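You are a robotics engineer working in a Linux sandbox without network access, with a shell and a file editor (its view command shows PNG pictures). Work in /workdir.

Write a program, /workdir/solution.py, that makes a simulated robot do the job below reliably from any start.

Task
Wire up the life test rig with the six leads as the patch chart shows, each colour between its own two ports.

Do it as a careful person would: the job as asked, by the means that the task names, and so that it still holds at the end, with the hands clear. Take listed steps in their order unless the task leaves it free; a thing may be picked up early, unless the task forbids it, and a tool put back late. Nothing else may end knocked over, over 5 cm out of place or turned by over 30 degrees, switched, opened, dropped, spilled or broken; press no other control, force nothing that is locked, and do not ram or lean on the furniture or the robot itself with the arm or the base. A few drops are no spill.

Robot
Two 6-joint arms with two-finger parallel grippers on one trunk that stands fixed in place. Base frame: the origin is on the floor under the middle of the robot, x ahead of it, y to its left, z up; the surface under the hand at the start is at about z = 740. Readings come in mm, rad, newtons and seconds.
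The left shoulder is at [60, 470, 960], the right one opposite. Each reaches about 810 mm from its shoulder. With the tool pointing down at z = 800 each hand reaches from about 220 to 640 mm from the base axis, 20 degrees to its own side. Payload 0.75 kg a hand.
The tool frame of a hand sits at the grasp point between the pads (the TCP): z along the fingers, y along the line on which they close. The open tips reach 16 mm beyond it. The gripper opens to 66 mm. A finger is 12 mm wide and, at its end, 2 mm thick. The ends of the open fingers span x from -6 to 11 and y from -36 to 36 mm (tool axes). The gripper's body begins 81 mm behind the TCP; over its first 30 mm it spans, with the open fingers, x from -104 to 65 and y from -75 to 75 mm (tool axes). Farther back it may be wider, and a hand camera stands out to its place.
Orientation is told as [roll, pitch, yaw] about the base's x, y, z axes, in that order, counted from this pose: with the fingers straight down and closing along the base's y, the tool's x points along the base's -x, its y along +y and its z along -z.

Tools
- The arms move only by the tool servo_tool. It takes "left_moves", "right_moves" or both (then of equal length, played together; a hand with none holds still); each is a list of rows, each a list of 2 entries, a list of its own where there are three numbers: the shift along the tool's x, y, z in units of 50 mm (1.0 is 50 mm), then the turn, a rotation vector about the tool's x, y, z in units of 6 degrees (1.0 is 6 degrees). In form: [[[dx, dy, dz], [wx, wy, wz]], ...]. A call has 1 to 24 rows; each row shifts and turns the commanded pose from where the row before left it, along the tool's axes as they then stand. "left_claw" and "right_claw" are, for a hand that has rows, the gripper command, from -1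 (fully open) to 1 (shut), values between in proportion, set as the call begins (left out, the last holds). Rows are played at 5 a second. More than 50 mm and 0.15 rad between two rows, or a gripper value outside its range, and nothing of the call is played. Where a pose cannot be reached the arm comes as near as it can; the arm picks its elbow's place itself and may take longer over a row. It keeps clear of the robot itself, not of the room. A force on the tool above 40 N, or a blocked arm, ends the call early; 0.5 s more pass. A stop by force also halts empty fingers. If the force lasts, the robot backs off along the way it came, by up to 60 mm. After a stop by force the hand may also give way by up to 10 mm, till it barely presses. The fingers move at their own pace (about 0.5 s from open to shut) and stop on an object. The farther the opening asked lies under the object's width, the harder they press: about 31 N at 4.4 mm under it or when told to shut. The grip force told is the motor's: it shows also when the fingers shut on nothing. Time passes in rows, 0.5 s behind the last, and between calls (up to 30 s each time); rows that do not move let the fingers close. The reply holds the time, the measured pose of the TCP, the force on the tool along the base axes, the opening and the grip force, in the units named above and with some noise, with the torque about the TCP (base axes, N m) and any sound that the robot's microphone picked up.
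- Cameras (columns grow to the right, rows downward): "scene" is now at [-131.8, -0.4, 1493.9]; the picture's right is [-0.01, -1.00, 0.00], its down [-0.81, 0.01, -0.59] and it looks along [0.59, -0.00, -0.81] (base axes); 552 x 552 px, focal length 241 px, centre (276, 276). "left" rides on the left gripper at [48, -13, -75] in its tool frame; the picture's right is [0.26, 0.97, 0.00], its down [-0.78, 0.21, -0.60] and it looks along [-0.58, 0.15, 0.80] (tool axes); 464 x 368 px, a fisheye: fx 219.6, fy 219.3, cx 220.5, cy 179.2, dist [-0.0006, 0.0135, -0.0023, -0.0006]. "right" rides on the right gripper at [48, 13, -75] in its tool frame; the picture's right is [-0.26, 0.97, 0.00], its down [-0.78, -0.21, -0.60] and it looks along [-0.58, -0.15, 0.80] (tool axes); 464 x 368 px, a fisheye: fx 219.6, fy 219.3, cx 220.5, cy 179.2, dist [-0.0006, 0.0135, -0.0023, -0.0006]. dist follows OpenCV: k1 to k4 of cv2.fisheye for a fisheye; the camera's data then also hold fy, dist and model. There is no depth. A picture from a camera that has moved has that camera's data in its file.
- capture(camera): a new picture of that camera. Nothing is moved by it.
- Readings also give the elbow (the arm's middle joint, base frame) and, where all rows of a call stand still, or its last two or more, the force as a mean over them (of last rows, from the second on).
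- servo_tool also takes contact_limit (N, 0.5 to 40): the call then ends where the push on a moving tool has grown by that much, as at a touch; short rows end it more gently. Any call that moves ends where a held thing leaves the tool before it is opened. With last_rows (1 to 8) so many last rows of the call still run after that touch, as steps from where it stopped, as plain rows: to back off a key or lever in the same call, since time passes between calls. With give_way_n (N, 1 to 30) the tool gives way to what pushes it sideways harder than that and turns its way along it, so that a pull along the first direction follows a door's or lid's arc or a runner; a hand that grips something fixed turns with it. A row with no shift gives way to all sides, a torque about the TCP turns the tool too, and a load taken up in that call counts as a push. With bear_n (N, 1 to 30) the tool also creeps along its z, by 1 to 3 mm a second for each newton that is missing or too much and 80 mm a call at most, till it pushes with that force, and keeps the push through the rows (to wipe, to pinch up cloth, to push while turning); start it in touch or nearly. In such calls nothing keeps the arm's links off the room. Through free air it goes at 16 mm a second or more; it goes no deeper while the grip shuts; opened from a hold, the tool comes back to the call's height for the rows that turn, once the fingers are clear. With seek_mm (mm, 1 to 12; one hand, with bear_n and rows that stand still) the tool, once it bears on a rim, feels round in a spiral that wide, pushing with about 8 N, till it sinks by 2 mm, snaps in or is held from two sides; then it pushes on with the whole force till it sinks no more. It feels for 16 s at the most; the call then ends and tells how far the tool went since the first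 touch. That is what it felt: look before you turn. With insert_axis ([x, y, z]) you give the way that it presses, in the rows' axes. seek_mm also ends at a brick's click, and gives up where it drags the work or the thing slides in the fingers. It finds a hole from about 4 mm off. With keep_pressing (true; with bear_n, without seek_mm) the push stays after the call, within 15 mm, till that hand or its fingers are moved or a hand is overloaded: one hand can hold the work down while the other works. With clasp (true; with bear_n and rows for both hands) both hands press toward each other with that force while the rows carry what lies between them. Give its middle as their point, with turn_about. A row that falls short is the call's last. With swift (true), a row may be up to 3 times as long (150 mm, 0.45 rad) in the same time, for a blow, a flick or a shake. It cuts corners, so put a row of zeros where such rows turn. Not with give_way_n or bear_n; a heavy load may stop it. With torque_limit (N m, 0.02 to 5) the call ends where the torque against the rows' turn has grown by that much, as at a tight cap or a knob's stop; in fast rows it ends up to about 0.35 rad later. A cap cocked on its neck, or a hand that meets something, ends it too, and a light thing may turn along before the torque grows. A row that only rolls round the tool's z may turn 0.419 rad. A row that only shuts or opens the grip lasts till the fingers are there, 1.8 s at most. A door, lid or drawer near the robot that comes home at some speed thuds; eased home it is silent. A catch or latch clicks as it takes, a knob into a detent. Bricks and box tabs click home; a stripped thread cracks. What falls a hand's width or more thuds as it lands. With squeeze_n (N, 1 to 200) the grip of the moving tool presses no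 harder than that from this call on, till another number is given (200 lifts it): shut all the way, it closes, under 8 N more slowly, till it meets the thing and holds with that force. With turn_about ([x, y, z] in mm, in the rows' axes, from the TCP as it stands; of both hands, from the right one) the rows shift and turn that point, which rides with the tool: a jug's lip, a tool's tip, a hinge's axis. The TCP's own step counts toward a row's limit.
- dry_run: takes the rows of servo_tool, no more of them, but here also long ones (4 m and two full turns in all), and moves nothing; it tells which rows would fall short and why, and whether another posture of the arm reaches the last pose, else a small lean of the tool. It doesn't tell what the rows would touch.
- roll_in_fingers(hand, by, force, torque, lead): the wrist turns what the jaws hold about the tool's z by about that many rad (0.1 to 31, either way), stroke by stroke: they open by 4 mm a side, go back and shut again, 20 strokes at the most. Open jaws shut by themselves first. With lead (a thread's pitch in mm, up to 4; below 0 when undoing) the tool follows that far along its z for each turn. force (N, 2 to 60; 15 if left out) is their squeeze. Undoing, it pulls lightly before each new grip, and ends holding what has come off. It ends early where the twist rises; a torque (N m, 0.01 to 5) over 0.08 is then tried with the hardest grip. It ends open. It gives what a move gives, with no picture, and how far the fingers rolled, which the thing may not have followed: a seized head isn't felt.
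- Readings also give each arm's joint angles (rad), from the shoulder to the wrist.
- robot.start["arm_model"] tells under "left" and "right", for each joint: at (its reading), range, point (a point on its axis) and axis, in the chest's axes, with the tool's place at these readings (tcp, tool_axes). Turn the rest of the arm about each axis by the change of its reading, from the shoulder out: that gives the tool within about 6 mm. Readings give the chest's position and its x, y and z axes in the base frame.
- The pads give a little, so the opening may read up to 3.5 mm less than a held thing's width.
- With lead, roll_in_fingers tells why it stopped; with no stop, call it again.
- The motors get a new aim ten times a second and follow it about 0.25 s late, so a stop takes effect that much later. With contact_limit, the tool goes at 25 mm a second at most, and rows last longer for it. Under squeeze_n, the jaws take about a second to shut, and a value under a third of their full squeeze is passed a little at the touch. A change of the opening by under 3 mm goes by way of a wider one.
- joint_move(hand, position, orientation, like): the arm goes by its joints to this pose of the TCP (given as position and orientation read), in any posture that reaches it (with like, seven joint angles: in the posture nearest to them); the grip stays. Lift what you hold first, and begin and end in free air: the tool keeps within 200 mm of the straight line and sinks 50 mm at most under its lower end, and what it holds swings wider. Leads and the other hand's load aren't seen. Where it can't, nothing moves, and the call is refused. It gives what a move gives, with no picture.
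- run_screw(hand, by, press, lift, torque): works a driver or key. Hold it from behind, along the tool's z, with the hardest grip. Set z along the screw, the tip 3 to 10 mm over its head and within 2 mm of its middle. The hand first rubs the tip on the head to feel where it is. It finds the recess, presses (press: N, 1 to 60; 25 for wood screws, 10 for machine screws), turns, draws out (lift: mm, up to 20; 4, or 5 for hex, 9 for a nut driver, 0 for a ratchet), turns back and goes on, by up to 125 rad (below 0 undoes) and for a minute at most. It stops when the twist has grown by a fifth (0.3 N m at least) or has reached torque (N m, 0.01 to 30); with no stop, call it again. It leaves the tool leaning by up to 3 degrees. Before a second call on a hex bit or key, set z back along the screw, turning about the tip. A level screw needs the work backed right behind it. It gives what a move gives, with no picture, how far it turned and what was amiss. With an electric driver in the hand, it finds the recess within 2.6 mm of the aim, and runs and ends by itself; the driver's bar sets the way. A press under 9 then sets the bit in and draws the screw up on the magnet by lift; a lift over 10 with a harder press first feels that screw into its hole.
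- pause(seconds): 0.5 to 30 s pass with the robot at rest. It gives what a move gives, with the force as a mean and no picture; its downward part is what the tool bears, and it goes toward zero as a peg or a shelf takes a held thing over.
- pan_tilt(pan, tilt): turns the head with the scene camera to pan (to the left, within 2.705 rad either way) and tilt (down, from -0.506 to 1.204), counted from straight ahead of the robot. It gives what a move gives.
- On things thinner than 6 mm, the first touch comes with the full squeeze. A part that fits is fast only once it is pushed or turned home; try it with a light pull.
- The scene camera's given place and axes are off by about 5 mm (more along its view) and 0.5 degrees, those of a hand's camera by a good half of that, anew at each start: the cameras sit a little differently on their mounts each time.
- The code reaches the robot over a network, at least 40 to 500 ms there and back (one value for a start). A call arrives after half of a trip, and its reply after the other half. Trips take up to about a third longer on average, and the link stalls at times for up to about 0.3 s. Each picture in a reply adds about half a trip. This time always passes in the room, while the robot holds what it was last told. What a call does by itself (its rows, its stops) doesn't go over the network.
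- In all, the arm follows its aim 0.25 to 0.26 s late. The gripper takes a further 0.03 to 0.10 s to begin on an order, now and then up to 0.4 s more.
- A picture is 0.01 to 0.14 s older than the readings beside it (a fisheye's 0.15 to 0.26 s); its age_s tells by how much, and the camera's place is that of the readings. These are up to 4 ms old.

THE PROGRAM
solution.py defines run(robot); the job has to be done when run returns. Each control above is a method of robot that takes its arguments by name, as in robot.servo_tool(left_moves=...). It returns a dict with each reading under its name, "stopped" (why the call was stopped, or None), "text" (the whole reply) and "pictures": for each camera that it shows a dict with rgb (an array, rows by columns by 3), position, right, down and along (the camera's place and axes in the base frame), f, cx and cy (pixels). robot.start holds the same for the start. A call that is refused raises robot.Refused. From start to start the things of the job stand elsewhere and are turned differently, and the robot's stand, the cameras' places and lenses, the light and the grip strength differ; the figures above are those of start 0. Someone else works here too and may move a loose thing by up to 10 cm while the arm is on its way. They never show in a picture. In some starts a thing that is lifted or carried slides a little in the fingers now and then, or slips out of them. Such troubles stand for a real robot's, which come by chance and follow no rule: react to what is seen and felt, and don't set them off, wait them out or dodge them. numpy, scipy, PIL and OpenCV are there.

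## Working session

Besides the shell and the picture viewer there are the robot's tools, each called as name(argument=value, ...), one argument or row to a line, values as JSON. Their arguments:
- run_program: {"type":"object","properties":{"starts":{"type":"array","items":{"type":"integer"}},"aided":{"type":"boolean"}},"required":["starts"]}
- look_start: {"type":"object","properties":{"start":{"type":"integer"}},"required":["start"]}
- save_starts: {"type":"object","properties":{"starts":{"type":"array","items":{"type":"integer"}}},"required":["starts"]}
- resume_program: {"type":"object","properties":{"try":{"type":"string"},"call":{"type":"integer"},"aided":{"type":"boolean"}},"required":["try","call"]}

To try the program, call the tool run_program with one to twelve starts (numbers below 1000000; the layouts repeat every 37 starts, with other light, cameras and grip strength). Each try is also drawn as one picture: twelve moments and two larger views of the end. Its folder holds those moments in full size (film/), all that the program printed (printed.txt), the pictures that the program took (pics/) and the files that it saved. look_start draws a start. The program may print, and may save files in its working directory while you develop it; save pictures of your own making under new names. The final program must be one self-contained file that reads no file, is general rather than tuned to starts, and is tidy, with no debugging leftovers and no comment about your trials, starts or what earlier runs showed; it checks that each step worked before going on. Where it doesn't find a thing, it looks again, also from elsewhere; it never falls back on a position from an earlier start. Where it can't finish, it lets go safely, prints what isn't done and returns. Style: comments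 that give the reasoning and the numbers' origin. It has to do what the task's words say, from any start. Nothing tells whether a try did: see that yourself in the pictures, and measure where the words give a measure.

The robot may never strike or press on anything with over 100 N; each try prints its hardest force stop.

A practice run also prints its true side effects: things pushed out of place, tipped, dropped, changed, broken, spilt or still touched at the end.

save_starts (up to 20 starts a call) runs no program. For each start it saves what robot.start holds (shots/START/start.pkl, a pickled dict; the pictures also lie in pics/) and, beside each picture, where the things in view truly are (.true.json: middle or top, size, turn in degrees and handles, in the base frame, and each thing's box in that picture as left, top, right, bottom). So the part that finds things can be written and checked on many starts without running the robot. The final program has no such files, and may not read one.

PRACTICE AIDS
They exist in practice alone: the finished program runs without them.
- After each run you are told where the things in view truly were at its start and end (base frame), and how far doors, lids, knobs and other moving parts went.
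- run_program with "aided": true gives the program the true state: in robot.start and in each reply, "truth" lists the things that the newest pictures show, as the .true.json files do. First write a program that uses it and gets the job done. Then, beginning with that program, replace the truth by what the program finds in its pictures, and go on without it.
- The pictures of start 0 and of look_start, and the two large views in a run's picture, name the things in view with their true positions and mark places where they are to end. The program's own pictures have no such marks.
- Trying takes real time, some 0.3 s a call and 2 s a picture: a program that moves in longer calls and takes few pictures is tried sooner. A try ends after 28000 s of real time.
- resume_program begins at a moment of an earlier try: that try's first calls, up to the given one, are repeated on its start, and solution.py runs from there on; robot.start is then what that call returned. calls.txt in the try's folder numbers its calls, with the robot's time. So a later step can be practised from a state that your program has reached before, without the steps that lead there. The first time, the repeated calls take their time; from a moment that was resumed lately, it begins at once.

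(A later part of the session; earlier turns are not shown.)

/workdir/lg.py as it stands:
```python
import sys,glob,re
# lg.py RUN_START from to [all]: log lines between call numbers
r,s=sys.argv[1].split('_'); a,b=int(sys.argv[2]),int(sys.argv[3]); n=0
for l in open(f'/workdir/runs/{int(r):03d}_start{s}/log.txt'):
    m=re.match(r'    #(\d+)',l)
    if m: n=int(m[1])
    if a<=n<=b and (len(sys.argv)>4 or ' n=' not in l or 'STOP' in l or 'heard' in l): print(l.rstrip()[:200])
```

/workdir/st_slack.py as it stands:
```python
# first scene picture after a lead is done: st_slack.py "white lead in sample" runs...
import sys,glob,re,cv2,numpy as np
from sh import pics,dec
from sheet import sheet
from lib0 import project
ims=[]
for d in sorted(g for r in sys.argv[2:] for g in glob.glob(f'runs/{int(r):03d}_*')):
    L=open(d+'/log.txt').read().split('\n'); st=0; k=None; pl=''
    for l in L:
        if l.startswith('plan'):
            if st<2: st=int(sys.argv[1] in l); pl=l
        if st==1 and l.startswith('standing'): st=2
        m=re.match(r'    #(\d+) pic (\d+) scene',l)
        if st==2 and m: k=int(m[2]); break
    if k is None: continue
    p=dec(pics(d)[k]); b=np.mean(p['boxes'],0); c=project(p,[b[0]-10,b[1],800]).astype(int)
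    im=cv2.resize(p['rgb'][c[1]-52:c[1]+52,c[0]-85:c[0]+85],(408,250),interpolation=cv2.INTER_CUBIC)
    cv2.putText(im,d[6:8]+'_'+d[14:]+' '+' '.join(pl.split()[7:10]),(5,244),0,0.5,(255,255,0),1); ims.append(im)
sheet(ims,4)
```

run_program(
  starts=[224,227,239,241,249,252,26,27,34,35,36,236],
  aided=true,
)

```text
start 224: the program ran to its end; ended at 222 s after 134 calls; force stops 0; side effects: none; picture: runs/055_start224/film.png
truly, at the start (base frame, mm): red lead middle [364.0, 365.0, 743.0]; red plug middle [239.0, 336.0, 746.0], turned -69.0 degrees; red plug middle [253.0, 301.0, 746.0], turned -69.0 degrees; green lead middle [491.0, -403.0, 743.0]; green plug middle [378.0, -344.0, 746.0], turned -109.0 degrees; green plug middle [365.0, -380.0, 746.0], turned -109.0 degrees; black lead middle [420.0, -149.0, 743.0]; black plug middle [293.0, -131.0, 746.0], turned -90.0 degrees; black plug middle [294.0, -169.0, 746.0], turned -90.0 degrees; yellow lead middle [496.0, 557.0, 743.0]; yellow plug middle [373.0, 519.0, 746.0], turned -64.0 degrees; yellow plug middle [389.0, 485.0, 746.0], turned -64.0 degrees; blue lead middle [480.0, 246.0, 743.0]; blue plug middle [361.0, 273.0, 746.0], turned -105.0 degrees; blue plug middle [351.0, 236.0, 746.0], turned -105.0 degrees; white lead middle [544.0, -321.0, 743.0]
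truly, at the end (base frame, mm): red lead middle [364.0, 365.0, 743.0]; red plug middle [239.0, 336.0, 746.0], turned -69.0 degrees; red plug middle [253.0, 301.0, 746.0], turned -69.0 degrees; green lead middle [491.0, -403.0, 743.0]; green plug middle [378.0, -344.0, 746.0], turned -109.0 degrees; green plug middle [365.0, -380.0, 746.0], turned -109.0 degrees; black lead middle [420.0, -149.0, 743.0]; black plug middle [293.0, -131.0, 746.0], turned -90.0 degrees; black plug middle [294.0, -169.0, 746.0], turned -90.0 degrees; yellow lead middle [496.0, 557.0, 743.0]; yellow plug middle [373.0, 519.0, 746.0], turned -64.0 degrees; yellow plug middle [389.0, 485.0, 746.0], turned -64.0 degrees; blue lead middle [480.0, 246.0, 743.0]; blue plug middle [361.0, 273.0, 746.0], turned -105.0 degrees; blue plug middle [351.0, 236.0, 746.0], turned -105.0 degrees; white lead middle [445.0, -67.0, 822.0]
beyond 180
filled 2

start 227: the program ran to its end; ended at 196 s after 137 calls; force stops 0; side effects: none; picture: runs/055_start227/film.png
truly, at the start (base frame, mm): red lead middle [580.0, 329.0, 743.0]; red plug middle [471.0, 396.0, 746.0], turned -113.0 degrees; red plug middle [456.0, 361.0, 746.0], turned -113.0 degrees; green lead middle [443.0, -411.0, 743.0]; green plug middle [315.0, -400.0, 746.0], turned -86.0 degrees; green plug middle [317.0, -438.0, 746.0], turned -86.0 degrees; black lead middle [592.0, -301.0, 743.0]; black plug middle [503.0, -209.0, 746.0], turned -127.0 degrees; black plug middle [480.0, -239.0, 746.0], turned -127.0 degrees; yellow lead middle [418.0, 453.0, 743.0]; yellow plug middle [293.0, 483.0, 746.0], turned -95.0 degrees; yellow plug middle [289.0, 446.0, 746.0], turned -95.0 degrees; blue lead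 middle [490.0, 275.0, 743.0]; blue plug middle [369.0, 317.0, 746.0], turned -101.0 degrees; blue plug middle [362.0, 280.0, 746.0], turned -101.0 degrees; white lead middle [425.0, -199.0, 743.0]
truly, at the end (base frame, mm): red lead middle [580.0, 329.0, 743.0]; red plug middle [471.0, 396.0, 746.0], turned -113.0 degrees; red plug middle [456.0, 361.0, 746.0], turned -113.0 degrees; green lead middle [443.0, -411.0, 743.0]; green plug middle [315.0, -400.0, 746.0], turned -86.0 degrees; green plug middle [317.0, -438.0, 746.0], turned -86.0 degrees; black lead middle [592.0, -301.0, 743.0]; black plug middle [503.0, -209.0, 746.0], turned -127.0 degrees; black plug middle [480.0, -239.0, 746.0], turned -127.0 degrees; yellow lead middle [418.0, 453.0, 743.0]; yellow plug middle [293.0, 483.0, 746.0], turned -95.0 degrees; yellow plug middle [289.0, 446.0, 746.0], turned -95.0 degrees; blue lead middle [490.0, 275.0, 743.0]; blue plug middle [369.0, 317.0, 746.0], turned -101.0 degrees; blue plug middle [362.0, 280.0, 746.0], turned -101.0 degrees; white lead middle [498.0, -110.0, 826.0]
beyond 180
filled 2

start 239: the program ran to its end; ended at 194 s after 139 calls; force stops 0; side effects: none; picture: runs/055_start239/film.png
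truly, at the start (base frame, mm): red lead middle [620.0, 374.0, 743.0]; red plug middle [494.0, 399.0, 746.0], turned -93.0 degrees; red plug middle [492.0, 361.0, 746.0], turned -93.0 degrees; green lead middle [393.0, -343.0, 743.0]; green plug middle [299.0, -256.0, 746.0], turned -124.0 degrees; green plug middle [277.0, -288.0, 746.0], turned -124.0 degrees; black lead middle [549.0, -136.0, 779.0]; black plug middle [436.0, -120.0, 746.0], turned -93.0 degrees; black plug middle [434.0, -158.0, 746.0], turned -93.0 degrees; yellow lead middle [423.0, 329.0, 743.0]; yellow plug middle [319.0, 405.0, 746.0], turned -117.0 degrees; yellow plug middle [302.0, 371.0, 746.0], turned -117.0 degrees; blue lead middle [469.0, 245.0, 743.0]; blue plug middle [351.0, 280.0, 746.0], turned -110.0 degrees; blue plug middle [338.0, 244.0, 746.0], turned -110.0 degrees; white lead middle [481.0, -213.0, 743.0]
truly, at the end (base frame, mm): red lead middle [620.0, 374.0, 743.0]; red plug middle [494.0, 399.0, 746.0], turned -93.0 degrees; green lead middle [393.0, -343.0, 743.0]; green plug middle [299.0, -256.0, 746.0], turned -124.0 degrees; green plug middle [277.0, -288.0, 746.0], turned -124.0 degrees; black lead middle [549.0, -136.0, 779.0]; black plug middle [436.0, -120.0, 746.0], turned -93.0 degrees; black plug middle [434.0, -158.0, 746.0], turned -93.0 degrees; yellow lead middle [423.0, 329.0, 743.0]; yellow plug middle [319.0, 405.0, 746.0], turned -117.0 degrees; yellow plug middle [302.0, 371.0, 746.0], turned -117.0 degrees; blue lead middle [469.0, 245.0, 743.0]; blue plug middle [351.0, 280.0, 746.0], turned -110.0 degrees; blue plug middle [338.0, 244.0, 746.0], turned -110.0 degrees; white lead middle [535.0, -100.0, 823.0]; white plug middle [570.0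, -30.0, 813.0], turned -80.0 degrees
beyond 180
filled 2

start 241: the program ran to its end; ended at 223 s after 142 calls; force stops 0; side effects: none; picture: runs/055_start241/film.png
truly, at the start (base frame, mm): red lead middle [451.0, 315.0, 743.0]; red plug middle [325.0, 337.0, 746.0], turned -91.0 degrees; red plug middle [324.0, 299.0, 746.0], turned -91.0 degrees; green lead middle [600.0, -459.0, 743.0]; green plug middle [477.0, -424.0, 746.0], turned -97.0 degrees; green plug middle [472.0, -462.0, 746.0], turned -97.0 degrees; black lead middle [598.0, -324.0, 743.0]; black plug middle [498.0, -245.0, 746.0], turned -120.0 degrees; black plug middle [479.0, -277.0, 746.0], turned -120.0 degrees; yellow lead middle [582.0, 384.0, 743.0]; yellow plug middle [458.0, 416.0, 746.0], turned -96.0 degrees; yellow plug middle [454.0, 379.0, 746.0], turned -96.0 degrees; blue lead middle [462.0, 225.0, 743.0]; blue plug middle [344.0, 261.0, 746.0], turned -108.0 degrees; blue plug middle [332.0, 224.0, 746.0], turned -108.0 degrees; white lead middle [426.0, -397.0, 743.0]
truly, at the end (base frame, mm): red lead middle [451.0, 315.0, 743.0]; red plug middle [325.0, 337.0, 746.0], turned -91.0 degrees; red plug middle [324.0, 299.0, 746.0], turned -91.0 degrees; green lead middle [545.0, -364.0, 744.0]; green plug middle [395.0, -359.0, 746.0], turned -83.0 degrees; green plug middle [468.0, -463.0, 746.0], turned -71.0 degrees; black lead middle [598.0, -324.0, 743.0]; black plug middle [498.0, -245.0, 746.0], turned -120.0 degrees; black plug middle [479.0, -277.0, 746.0], turned -121.0 degrees; yellow lead middle [582.0, 384.0, 743.0]; yellow plug middle [458.0, 416.0, 746.0], turned -96.0 degrees; yellow plug middle [454.0, 379.0, 746.0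], turned -96.0 degrees; blue lead middle [462.0, 225.0, 743.0]; blue plug middle [344.0, 261.0, 746.0], turned -108.0 degrees; blue plug middle [332.0, 224.0, 746.0], turned -108.0 degrees; white lead middle [540.0, -156.0, 825.0]
beyond 180
filled 2

start 249: the program ran to its end; ended at 231 s after 166 calls; force stops 0; side effects: none; picture: runs/055_start249/film.png
truly, at the start (base frame, mm): red lead middle [426.0, 469.0, 743.0]; red plug middle [298.0, 476.0, 746.0], turned -85.0 degrees; red plug middle [301.0, 439.0, 746.0], turned -85.0 degrees; green lead middle [397.0, -371.0, 743.0]; green plug middle [305.0, -282.0, 746.0], turned -126.0 degrees; green plug middle [283.0, -313.0, 746.0], turned -126.0 degrees; black lead middle [511.0, -164.0, 743.0]; black plug middle [395.0, -110.0, 746.0], turned -106.0 degrees; black plug middle [384.0, -147.0, 746.0], turned -106.0 degrees; yellow lead middle [588.0, 594.0, 743.0]; yellow plug middle [459.0, 588.0, 746.0], turned -79.0 degrees; yellow plug middle [467.0, 551.0, 746.0], turned -79.0 degrees; blue lead middle [480.0, 356.0, 743.0]; blue plug middle [353.0, 368.0, 746.0], turned -87.0 degrees; blue plug middle [355.0, 330.0, 746.0], turned -87.0 degrees; white lead middle [598.0, -266.0, 743.0]
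truly, at the end (base frame, mm): red lead middle [426.0, 469.0, 743.0]; red plug middle [298.0, 476.0, 746.0], turned -85.0 degrees; red plug middle [301.0, 439.0, 746.0], turned -85.0 degrees; green lead middle [397.0, -371.0, 743.0]; green plug middle [305.0, -282.0, 746.0], turned -126.0 degrees; green plug middle [283.0, -313.0, 746.0], turned -126.0 degrees; black lead middle [512.0, -163.0, 743.0]; black plug middle [395.0, -110.0, 746.0], turned -106.0 degrees; black plug middle [385.0, -146.0, 746.0], turned -104.0 degrees; yellow lead middle [588.0, 594.0, 743.0]; yellow plug middle [459.0, 588.0, 746.0], turned -79.0 degrees; yellow plug middle [467.0, 551.0, 746.0], turned -79.0 degrees; blue lead middle [480.0, 356.0, 743.0]; blue plug middle [353.0, 368.0, 746.0], turned -87.0 degrees; blue plug middle [355.0, 330.0, 746.0], turned -87.0 degrees; white lead middle [494.0, 4.0, 808.0]
beyond 180
filled 2

start 252: the program ran to its end; ended at 222 s after 156 calls; force stops 0; side effects: none; picture: runs/055_start252/film.png
truly, at the start (base frame, mm): red lead middle [324.0, 286.0, 743.0]; red plug middle [210.0, 320.0, 746.0], turned -114.0 degrees; red plug middle [194.0, 286.0, 746.0], turned -114.0 degrees; green lead middle [456.0, -423.0, 743.0]; green plug middle [329.0, -411.0, 746.0], turned -87.0 degrees; green plug middle [331.0, -449.0, 746.0], turned -87.0 degrees; black lead middle [537.0, -326.0, 743.0]; black plug middle [430.0, -255.0, 746.0], turned -115.0 degrees; black plug middle [414.0, -290.0, 746.0], turned -115.0 degrees; yellow lead middle [509.0, 387.0, 743.0]; yellow plug middle [381.0, 395.0, 746.0], turned -85.0 degrees; yellow plug middle [384.0, 357.0, 746.0], turned -85.0 degrees; blue lead middle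 [514.0, 232.0, 742.0]; blue plug middle [395.0, 256.0, 746.0], turned -103.0 degrees; blue plug middle [386.0, 219.0, 746.0], turned -103.0 degrees; white lead middle [364.0, -294.0, 743.0]
truly, at the end (base frame, mm): red lead middle [324.0, 286.0, 743.0]; green lead middle [456.0, -421.0, 743.0]; green plug middle [329.0, -410.0, 746.0], turned -84.0 degrees; green plug middle [331.0, -449.0, 746.0], turned -87.0 degrees; black lead middle [537.0, -326.0, 743.0]; black plug middle [430.0, -255.0, 746.0], turned -115.0 degrees; black plug middle [414.0, -290.0, 746.0], turned -115.0 degrees; yellow lead middle [509.0, 387.0, 743.0]; yellow plug middle [381.0, 395.0, 746.0], turned -85.0 degrees; blue lead middle [514.0, 232.0, 742.0]; blue plug middle [395.0, 256.0, 746.0], turned -103.0 degrees; white lead middle [389.0, -179.0, 833.0]; white plug middle [446.0, -97.0, 813.0], turned -95.0 degrees; white plug middle [299.0, -111.0, 798.0], turned -160.0 degrees; bright switch middle [280.0, 582.0, 744.0], turned -92.0 degrees; switch lead middle [368.0, 545.0, 742.0]
beyond 180
filled 2

start 26: the program ran to its end; ended at 220 s after 151 calls; force stops 0; side effects: none; picture: runs/055_start26/film.png
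truly, at the start (base frame, mm): red lead middle [454.0, 362.0, 743.0]; red plug middle [332.0, 389.0, 746.0], turned -100.0 degrees; red plug middle [324.0, 352.0, 746.0], turned -92.0 degrees; green lead middle [581.0, -428.0, 743.0]; green plug middle [467.0, -370.0, 746.0], turned -108.0 degrees; green plug middle [455.0, -406.0, 746.0], turned -108.0 degrees; black lead middle [454.0, -270.0, 743.0]; black plug middle [344.0, -205.0, 746.0], turned -112.0 degrees; black plug middle [329.0, -240.0, 746.0], turned -112.0 degrees; yellow lead middle [452.0, 419.0, 743.0]; yellow plug middle [353.0, 497.0, 746.0], turned -116.0 degrees; yellow plug middle [332.0, 466.0, 746.0], turned -115.0 degrees; blue lead middle [601.0, 236.0, 743.0]; blue plug middle [484.0, 279.0, 746.0], turned -110.0 degrees; blue plug middle [471.0, 244.0, 746.0], turned -110.0 degrees; white lead middle [443.0, -346.0, 743.0]
truly, at the end (base frame, mm): red lead middle [454.0, 362.0, 743.0]; red plug middle [332.0, 389.0, 746.0], turned -100.0 degrees; red plug middle [324.0, 352.0, 746.0], turned -92.0 degrees; green lead middle [581.0, -428.0, 743.0]; green plug middle [467.0, -370.0, 746.0], turned -108.0 degrees; green plug middle [455.0, -406.0, 746.0], turned -108.0 degrees; black lead middle [454.0, -270.0, 743.0]; black plug middle [344.0, -205.0, 746.0], turned -112.0 degrees; black plug middle [329.0, -240.0, 746.0], turned -112.0 degrees; yellow lead middle [452.0, 419.0, 743.0]; yellow plug middle [353.0, 497.0, 746.0], turned -116.0 degrees; yellow plug middle [332.0, 466.0, 746.0], turned -115.0 degrees; blue lead middle [601.0, 236.0, 743.0]; blue plug middle [484.0, 279.0, 746.0], turned -110.0 degrees; blue plug middle [471.0, 244.0, 746.0], turned -110.0 degrees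; white lead middle [539.0, -125.0, 837.0]
beyond 180
filled 2

start 27: the program ran to its end; ended at 219 s after 134 calls; force stops 0; side effects: none; picture: runs/055_start27/film.png
truly, at the start (base frame, mm): red lead middle [426.0, 469.0, 743.0]; red plug middle [298.0, 476.0, 746.0], turned -85.0 degrees; red plug middle [301.0, 439.0, 746.0], turned -85.0 degrees; green lead middle [397.0, -372.0, 743.0]; green plug middle [305.0, -282.0, 746.0], turned -126.0 degrees; green plug middle [283.0, -313.0, 746.0], turned -126.0 degrees; black lead middle [511.0, -164.0, 743.0]; black plug middle [395.0, -110.0, 746.0], turned -106.0 degrees; black plug middle [384.0, -147.0, 746.0], turned -106.0 degrees; yellow lead middle [588.0, 594.0, 743.0]; yellow plug middle [459.0, 588.0, 746.0], turned -79.0 degrees; yellow plug middle [467.0, 551.0, 746.0], turned -79.0 degrees; blue lead middle [480.0, 356.0, 743.0]; blue plug middle [353.0, 367.0, 746.0], turned -87.0 degrees; blue plug middle [355.0, 330.0, 746.0], turned -87.0 degrees; white lead middle [598.0, -266.0, 743.0]
truly, at the end (base frame, mm): red lead middle [426.0, 469.0, 743.0]; red plug middle [298.0, 476.0, 746.0], turned -85.0 degrees; red plug middle [301.0, 439.0, 746.0], turned -85.0 degrees; green lead middle [397.0, -372.0, 743.0]; green plug middle [305.0, -282.0, 746.0], turned -126.0 degrees; green plug middle [283.0, -313.0, 746.0], turned -126.0 degrees; black lead middle [511.0, -164.0, 743.0]; black plug middle [395.0, -110.0, 746.0], turned -106.0 degrees; black plug middle [384.0, -147.0, 746.0], turned -106.0 degrees; yellow lead middle [588.0, 594.0, 743.0]; yellow plug middle [459.0, 588.0, 746.0], turned -79.0 degrees; yellow plug middle [467.0, 551.0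, 746.0], turned -79.0 degrees; blue lead middle [480.0, 356.0, 743.0]; blue plug middle [353.0, 367.0, 746.0], turned -87.0 degrees; blue plug middle [355.0, 330.0, 746.0], turned -87.0 degrees; white lead middle [508.0, -11.0, 820.0]
beyond 120
filled 2

start 34: the program ran to its end; ended at 249 s after 136 calls; force stops 0; side effects: none; picture: runs/055_start34/film.png
truly, at the start (base frame, mm): red lead middle [594.0, 319.0, 743.0]; red plug middle [485.0, 386.0, 746.0], turned -113.0 degrees; red plug middle [470.0, 351.0, 746.0], turned -113.0 degrees; green lead middle [626.0, -341.0, 743.0]; green plug middle [505.0, -381.0, 746.0], turned -63.0 degrees; green plug middle [522.0, -415.0, 746.0], turned -63.0 degrees; black lead middle [561.0, -231.0, 743.0]; black plug middle [451.0, -165.0, 746.0], turned -112.0 degrees; black plug middle [437.0, -200.0, 746.0], turned -112.0 degrees; yellow lead middle [427.0, 492.0, 743.0]; yellow plug middle [299.0, 483.0, 746.0], turned -77.0 degrees; yellow plug middle [308.0, 446.0, 746.0], turned -77.0 degrees; blue lead middle [528.0, 223.0, 743.0]; blue plug middle [434.0, 211.0, 746.0], turned -120.0 degrees; blue plug middle [415.0, 178.0, 746.0], turned -120.0 degrees; white lead middle [425.0, -261.0, 743.0]
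truly, at the end (base frame, mm): red lead middle [594.0, 319.0, 743.0]; red plug middle [485.0, 386.0, 746.0], turned -113.0 degrees; red plug middle [470.0, 351.0, 746.0], turned -113.0 degrees; green lead middle [626.0, -341.0, 743.0]; green plug middle [505.0, -381.0, 746.0], turned -63.0 degrees; green plug middle [522.0, -415.0, 746.0], turned -63.0 degrees; black lead middle [561.0, -231.0, 743.0]; black plug middle [451.0, -165.0, 746.0], turned -112.0 degrees; black plug middle [437.0, -200.0, 746.0], turned -112.0 degrees; yellow lead middle [427.0, 492.0, 743.0]; yellow plug middle [299.0, 483.0, 746.0], turned -77.0 degrees; yellow plug middle [308.0, 446.0, 746.0], turned -77.0 degrees; blue lead middle [528.0, 223.0, 743.0]; blue plug middle [434.0, 211.0, 746.0], turned -120.0 degrees; blue plug middle [415.0, 178.0, 746.0], turned -120.0 degrees; white lead middle [512.0, -120.0, 820.0]
beyond 120
filled 2

start 35: the program ran to its end; ended at 218 s after 142 calls; force stops 0; side effects: none; picture: runs/055_start35/film.png
truly, at the start (base frame, mm): red lead middle [519.0, 357.0, 743.0]; red plug middle [393.0, 379.0, 746.0], turned -91.0 degrees; red plug middle [392.0, 341.0, 746.0], turned -91.0 degrees; green lead middle [411.0, -370.0, 743.0]; green plug middle [322.0, -278.0, 746.0], turned -128.0 degrees; green plug middle [299.0, -308.0, 746.0], turned -128.0 degrees; black lead middle [587.0, -175.0, 743.0]; black plug middle [458.0, -159.0, 746.0], turned -81.0 degrees; black plug middle [463.0, -197.0, 746.0], turned -81.0 degrees; yellow lead middle [406.0, 411.0, 742.0]; yellow plug middle [324.0, 387.0, 746.0], turned -123.0 degrees; yellow plug middle [303.0, 355.0, 746.0], turned -123.0 degrees; blue lead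 middle [531.0, 231.0, 743.0]; blue plug middle [443.0, 214.0, 746.0], turned -121.0 degrees; blue plug middle [423.0, 181.0, 746.0], turned -121.0 degrees; white lead middle [517.0, -288.0, 743.0]
truly, at the end (base frame, mm): red lead middle [519.0, 357.0, 743.0]; red plug middle [393.0, 379.0, 746.0], turned -91.0 degrees; red plug middle [392.0, 341.0, 746.0], turned -91.0 degrees; green lead middle [411.0, -370.0, 743.0]; green plug middle [322.0, -278.0, 746.0], turned -128.0 degrees; green plug middle [299.0, -308.0, 746.0], turned -128.0 degrees; black lead middle [587.0, -175.0, 743.0]; black plug middle [458.0, -159.0, 746.0], turned -81.0 degrees; black plug middle [463.0, -197.0, 746.0], turned -81.0 degrees; yellow lead middle [406.0, 411.0, 742.0]; yellow plug middle [324.0, 387.0, 746.0], turned -123.0 degrees; yellow plug middle [303.0, 355.0, 746.0], turned -123.0 degrees; blue lead middle [531.0, 231.0, 743.0]; blue plug middle [443.0, 214.0, 746.0], turned -121.0 degrees; blue plug middle [423.0, 181.0, 746.0], turned -121.0 degrees; white lead middle [514.0, -61.0, 831.0]
beyond 120
filled 2

start 36: the program ran to its end; ended at 213 s after 122 calls; force stops 0; side effects: none; picture: runs/055_start36/film.png
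truly, at the start (base frame, mm): red lead middle [553.0, 252.0, 744.0]; red plug middle [428.0, 279.0, 746.0], turned -95.0 degrees; red plug middle [424.0, 241.0, 746.0], turned -98.0 degrees; green lead middle [365.0, -354.0, 743.0]; green plug middle [238.0, -340.0, 746.0], turned -88.0 degrees; green plug middle [239.0, -378.0, 746.0], turned -88.0 degrees; black lead middle [424.0, -287.0, 743.0]; black plug middle [299.0, -251.0, 746.0], turned -88.0 degrees; black plug middle [300.0, -289.0, 746.0], turned -88.0 degrees; yellow lead middle [553.0, 291.0, 744.0]; yellow plug middle [455.0, 375.0, 746.0], turned -120.0 degrees; yellow plug middle [437.0, 343.0, 746.0], turned -114.0 degrees; blue lead middle [426.0, 100.0, 743.0]; blue plug middle [321.0, 116.0, 746.0], turned -123.0 degrees; blue plug middle [300.0, 84.0, 746.0], turned -123.0 degrees; white lead middle [386.0, -518.0, 743.0]
truly, at the end (base frame, mm): red lead middle [553.0, 252.0, 744.0]; red plug middle [428.0, 279.0, 746.0], turned -95.0 degrees; red plug middle [424.0, 241.0, 746.0], turned -98.0 degrees; green lead middle [365.0, -354.0, 743.0]; green plug middle [238.0, -340.0, 746.0], turned -88.0 degrees; green plug middle [239.0, -378.0, 746.0], turned -88.0 degrees; black lead middle [424.0, -287.0, 743.0]; black plug middle [299.0, -251.0, 746.0], turned -88.0 degrees; black plug middle [300.0, -289.0, 746.0], turned -88.0 degrees; yellow lead middle [553.0, 291.0, 744.0]; yellow plug middle [455.0, 375.0, 746.0], turned -120.0 degrees; yellow plug middle [437.0, 343.0, 746.0], turned -114.0 degrees; blue lead middle [426.0, 100.0, 743.0]; blue plug middle [321.0, 116.0, 746.0], turned -123.0 degrees; blue plug middle [300.0, 84.0, 746.0], turned -123.0 degrees; white lead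 middle [437.0, -150.0, 828.0]
beyond 120
filled 2

start 236: the program ran to its end; ended at 178 s after 116 calls; force stops 0; side effects: none; picture: runs/055_start236/film.png
truly, at the start (base frame, mm): red lead middle [417.0, 282.0, 743.0]; red plug middle [305.0, 303.0, 746.0], turned -115.0 degrees; red plug middle [289.0, 269.0, 746.0], turned -115.0 degrees; green lead middle [572.0, -447.0, 743.0]; green plug middle [477.0, -360.0, 746.0], turned -124.0 degrees; green plug middle [456.0, -392.0, 746.0], turned -124.0 degrees; black lead middle [407.0, -257.0, 743.0]; black plug middle [302.0, -183.0, 746.0], turned -116.0 degrees; black plug middle [285.0, -217.0, 746.0], turned -115.0 degrees; yellow lead middle [450.0, 383.0, 743.0]; yellow plug middle [338.0, 446.0, 746.0], turned -111.0 degrees; yellow plug middle [324.0, 410.0, 746.0], turned -111.0 degrees; blue lead middle [570.0, 265.0, 743.0]; blue plug middle [442.0, 261.0, 746.0], turned -80.0 degrees; blue plug middle [448.0, 224.0, 746.0], turned -80.0 degrees; white lead middle [495.0, -300.0, 743.0]
truly, at the end (base frame, mm): red lead middle [417.0, 282.0, 743.0]; red plug middle [305.0, 303.0, 746.0], turned -115.0 degrees; red plug middle [289.0, 269.0, 746.0], turned -115.0 degrees; green lead middle [572.0, -447.0, 743.0]; green plug middle [477.0, -360.0, 746.0], turned -124.0 degrees; green plug middle [456.0, -392.0, 746.0], turned -124.0 degrees; black lead middle [407.0, -257.0, 743.0]; black plug middle [302.0, -183.0, 746.0], turned -116.0 degrees; black plug middle [285.0, -217.0, 746.0], turned -115.0 degrees; yellow lead middle [450.0, 383.0, 743.0]; yellow plug middle [338.0, 446.0, 746.0], turned -111.0 degrees; yellow plug middle [324.0, 410.0, 746.0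], turned -111.0 degrees; blue lead middle [570.0, 265.0, 743.0]; white lead middle [485.0, -24.0, 817.0]; white plug middle [409.0, -53.0, 798.0], turned 94.0 degrees; white plug middle [559.0, -64.0, 813.0], turned -95.0 degrees
beyond 120
filled 2
```

```bash
cd /workdir; python st_slack.py "white lead in sample" 55; python lg.py 55_224 95 135 all | grep -A3 "^insert" | cut -c1-150; ls runs/055_start224/film
```

```text
insert (1.30 0.81 1.40 -0.99 1.17 2.02)
    #113 [189.8] r n=24 (352 131 969) F (-6.0 -20.0 -2.00) op 11.80
    #114 [192.7] r n=11 (348 -14.9 829) F (0.00 4.0 3.0) op 11.80
    #115 [193.7] r n=1 (348 -15.1 828) F (0.00 3.0 4.0) op 11.80
00_0s.png
01_13s.png
02_29s.png
03_57s.png
04_78s.png
05_90s.png
06_101s.png
07_117s.png
08_139s.png
09_169s.png
10_200s.png
11_222s.png
```

View /workdir/v/a.png

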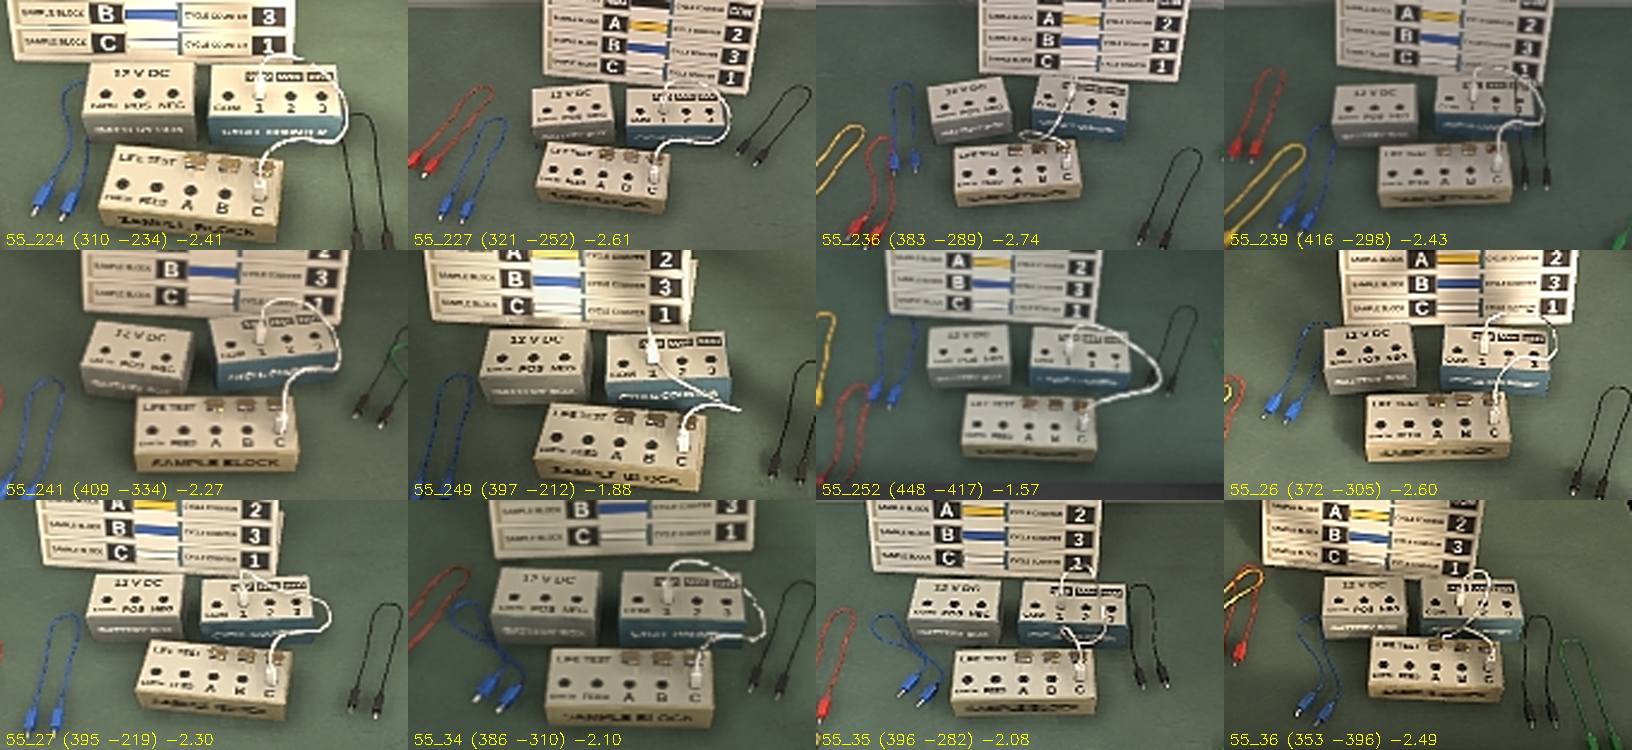

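```bash
cd /workdir && grep -c "pop" runs/054_start249/log.txt; grep "heard" runs/054_start249/log.txt | sed 's/.*\(#[0-9]*\).*\[heard/\1 heard/' | tr '\n' ' '; echo; for a in "236 cCOM" "236 c3" "251 bEARTH" "249 c2"; do echo; done; grep -n "^plan\|standing\| pic .* \(black\|blue\)$" runs/054_start236/log.txt | grep -B1 -A5 "counter COM.*None\|counter 3.*None" | cut -c1-100;  python lg.py 54_251 808 868 | cut -c1-150 | tail -32
```

```text
1
#99 heard: snap] #160 heard: snap] #202 heard: snap] #280 heard: snap] #391 heard: snap] #429 heard: snap] #526 heard: snap] #559 heard: pop] #617 heard: snap] #690 heard: snap] #747 heard: snap] #820 heard: snap] #853 heard: snap] #911 heard: snap] 




202:plan black lead in counter COM left (492 366) 2.08 -0.17 0 [(385 342) 2.02 left]
230:plan black lead in counter COM left (380 343) 2.13 0.65 0.00 None
250:    #170 pic 36 left black
256:    #173 pic 37 left black
276:    #182 pic 38 left black
278:standing 0.57
291:plan white lead in counter 1 right (368 -302) -3.12 0.65 0.00 None
--
866:plan blue lead in counter 3 right (289 -15.3) -1.89 0.17 0 [(303 -138) 2.09 right]
902:plan blue lead in counter 3 right (304 -140) 2.10 0.65 0.00 None
929:    #597 pic 126 right blue
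937:    #601 pic 127 right blue
944:    #604 pic 128 right blue
965:    #615 pic 129 right blue
967:standing 0.92
  miss (0.68 -2.29) 10.67
  miss (1.25 1.15) 7.86
  miss (0.35 -0.12) 7.89
  entry (0.12 1.28 0.09) -1.58
  push 6.00 (0.15 1.30 0.16)
PECK -0.16 False -0.16 seen (0.31 1.25 0.09) (1.00 0.25 0.00) 0
  miss (0.99 3.2) 0.16
  miss (-0.86 0.35) 5.72
  miss (0.93 -0.17) 8.84
  entry (0.36 -0.68 -0.11) -1.58
  push 6.00 (0.58 -0.69 -0.14)
PECK 0.14 False 0.14 seen (0.25 -0.73 -0.11) (1.00 0.25 0.00) 0
  miss (-0.05 11.7) -0.14
  miss (-0.15 -0.35) 11.11
  entry (0.23 -12.6 -0.21) -1.58
    #855 pic 157 left green
sight goal (0.36 -1.11 0.77) tip (29.7 1.09 27.9) 0.03 4.61 off (-0.42 -12.0 -2.54)
FEEL -6.06
sight goal (0.36 -1.11 0.77) tip (30.9 0.45 22.0) 0.12 4.18 off (-5.8 -12.7 0.21)
  miss (-4.0 -10.9) -0.00
  miss (-1.30 0.35) 8.93
  miss (0.56 -0.45) 11.48
  entry (-0.01 -0.53 -0.95) -1.58
  push 6.00 (-0.30 0.42 -6.9)
  push 9.00 (1.62 0.43 -12.1)
    #861 [1248.8] l n=2 (573 66 828) F (-5.0 8.0 19.0) op 11.80  [heard: snap]
  push 12.00 (2.21 0.87 -13.2)
  push 14.00 (2.98 0.99 -13.4)
PECK 13.44 True 13.44 seen (-0.09 -0.52 -0.95) (1.50 -0.00 0.00) 0
    #865 pic 158 left green
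sight goal (0.16 -1.51 0.61) tip (31.0 0.62 22.6) 0.12 3.67 off (3.2 0.97 -13.1)
standing 0.92
```

```bash
cd /workdir && python crop.py 54_236 36 37 38 126 127 128 129 54_251 154:159 54_249 71:75 54_251 91 54_239 70 54_227 56 54_252 81
```

```text
(no output)
```

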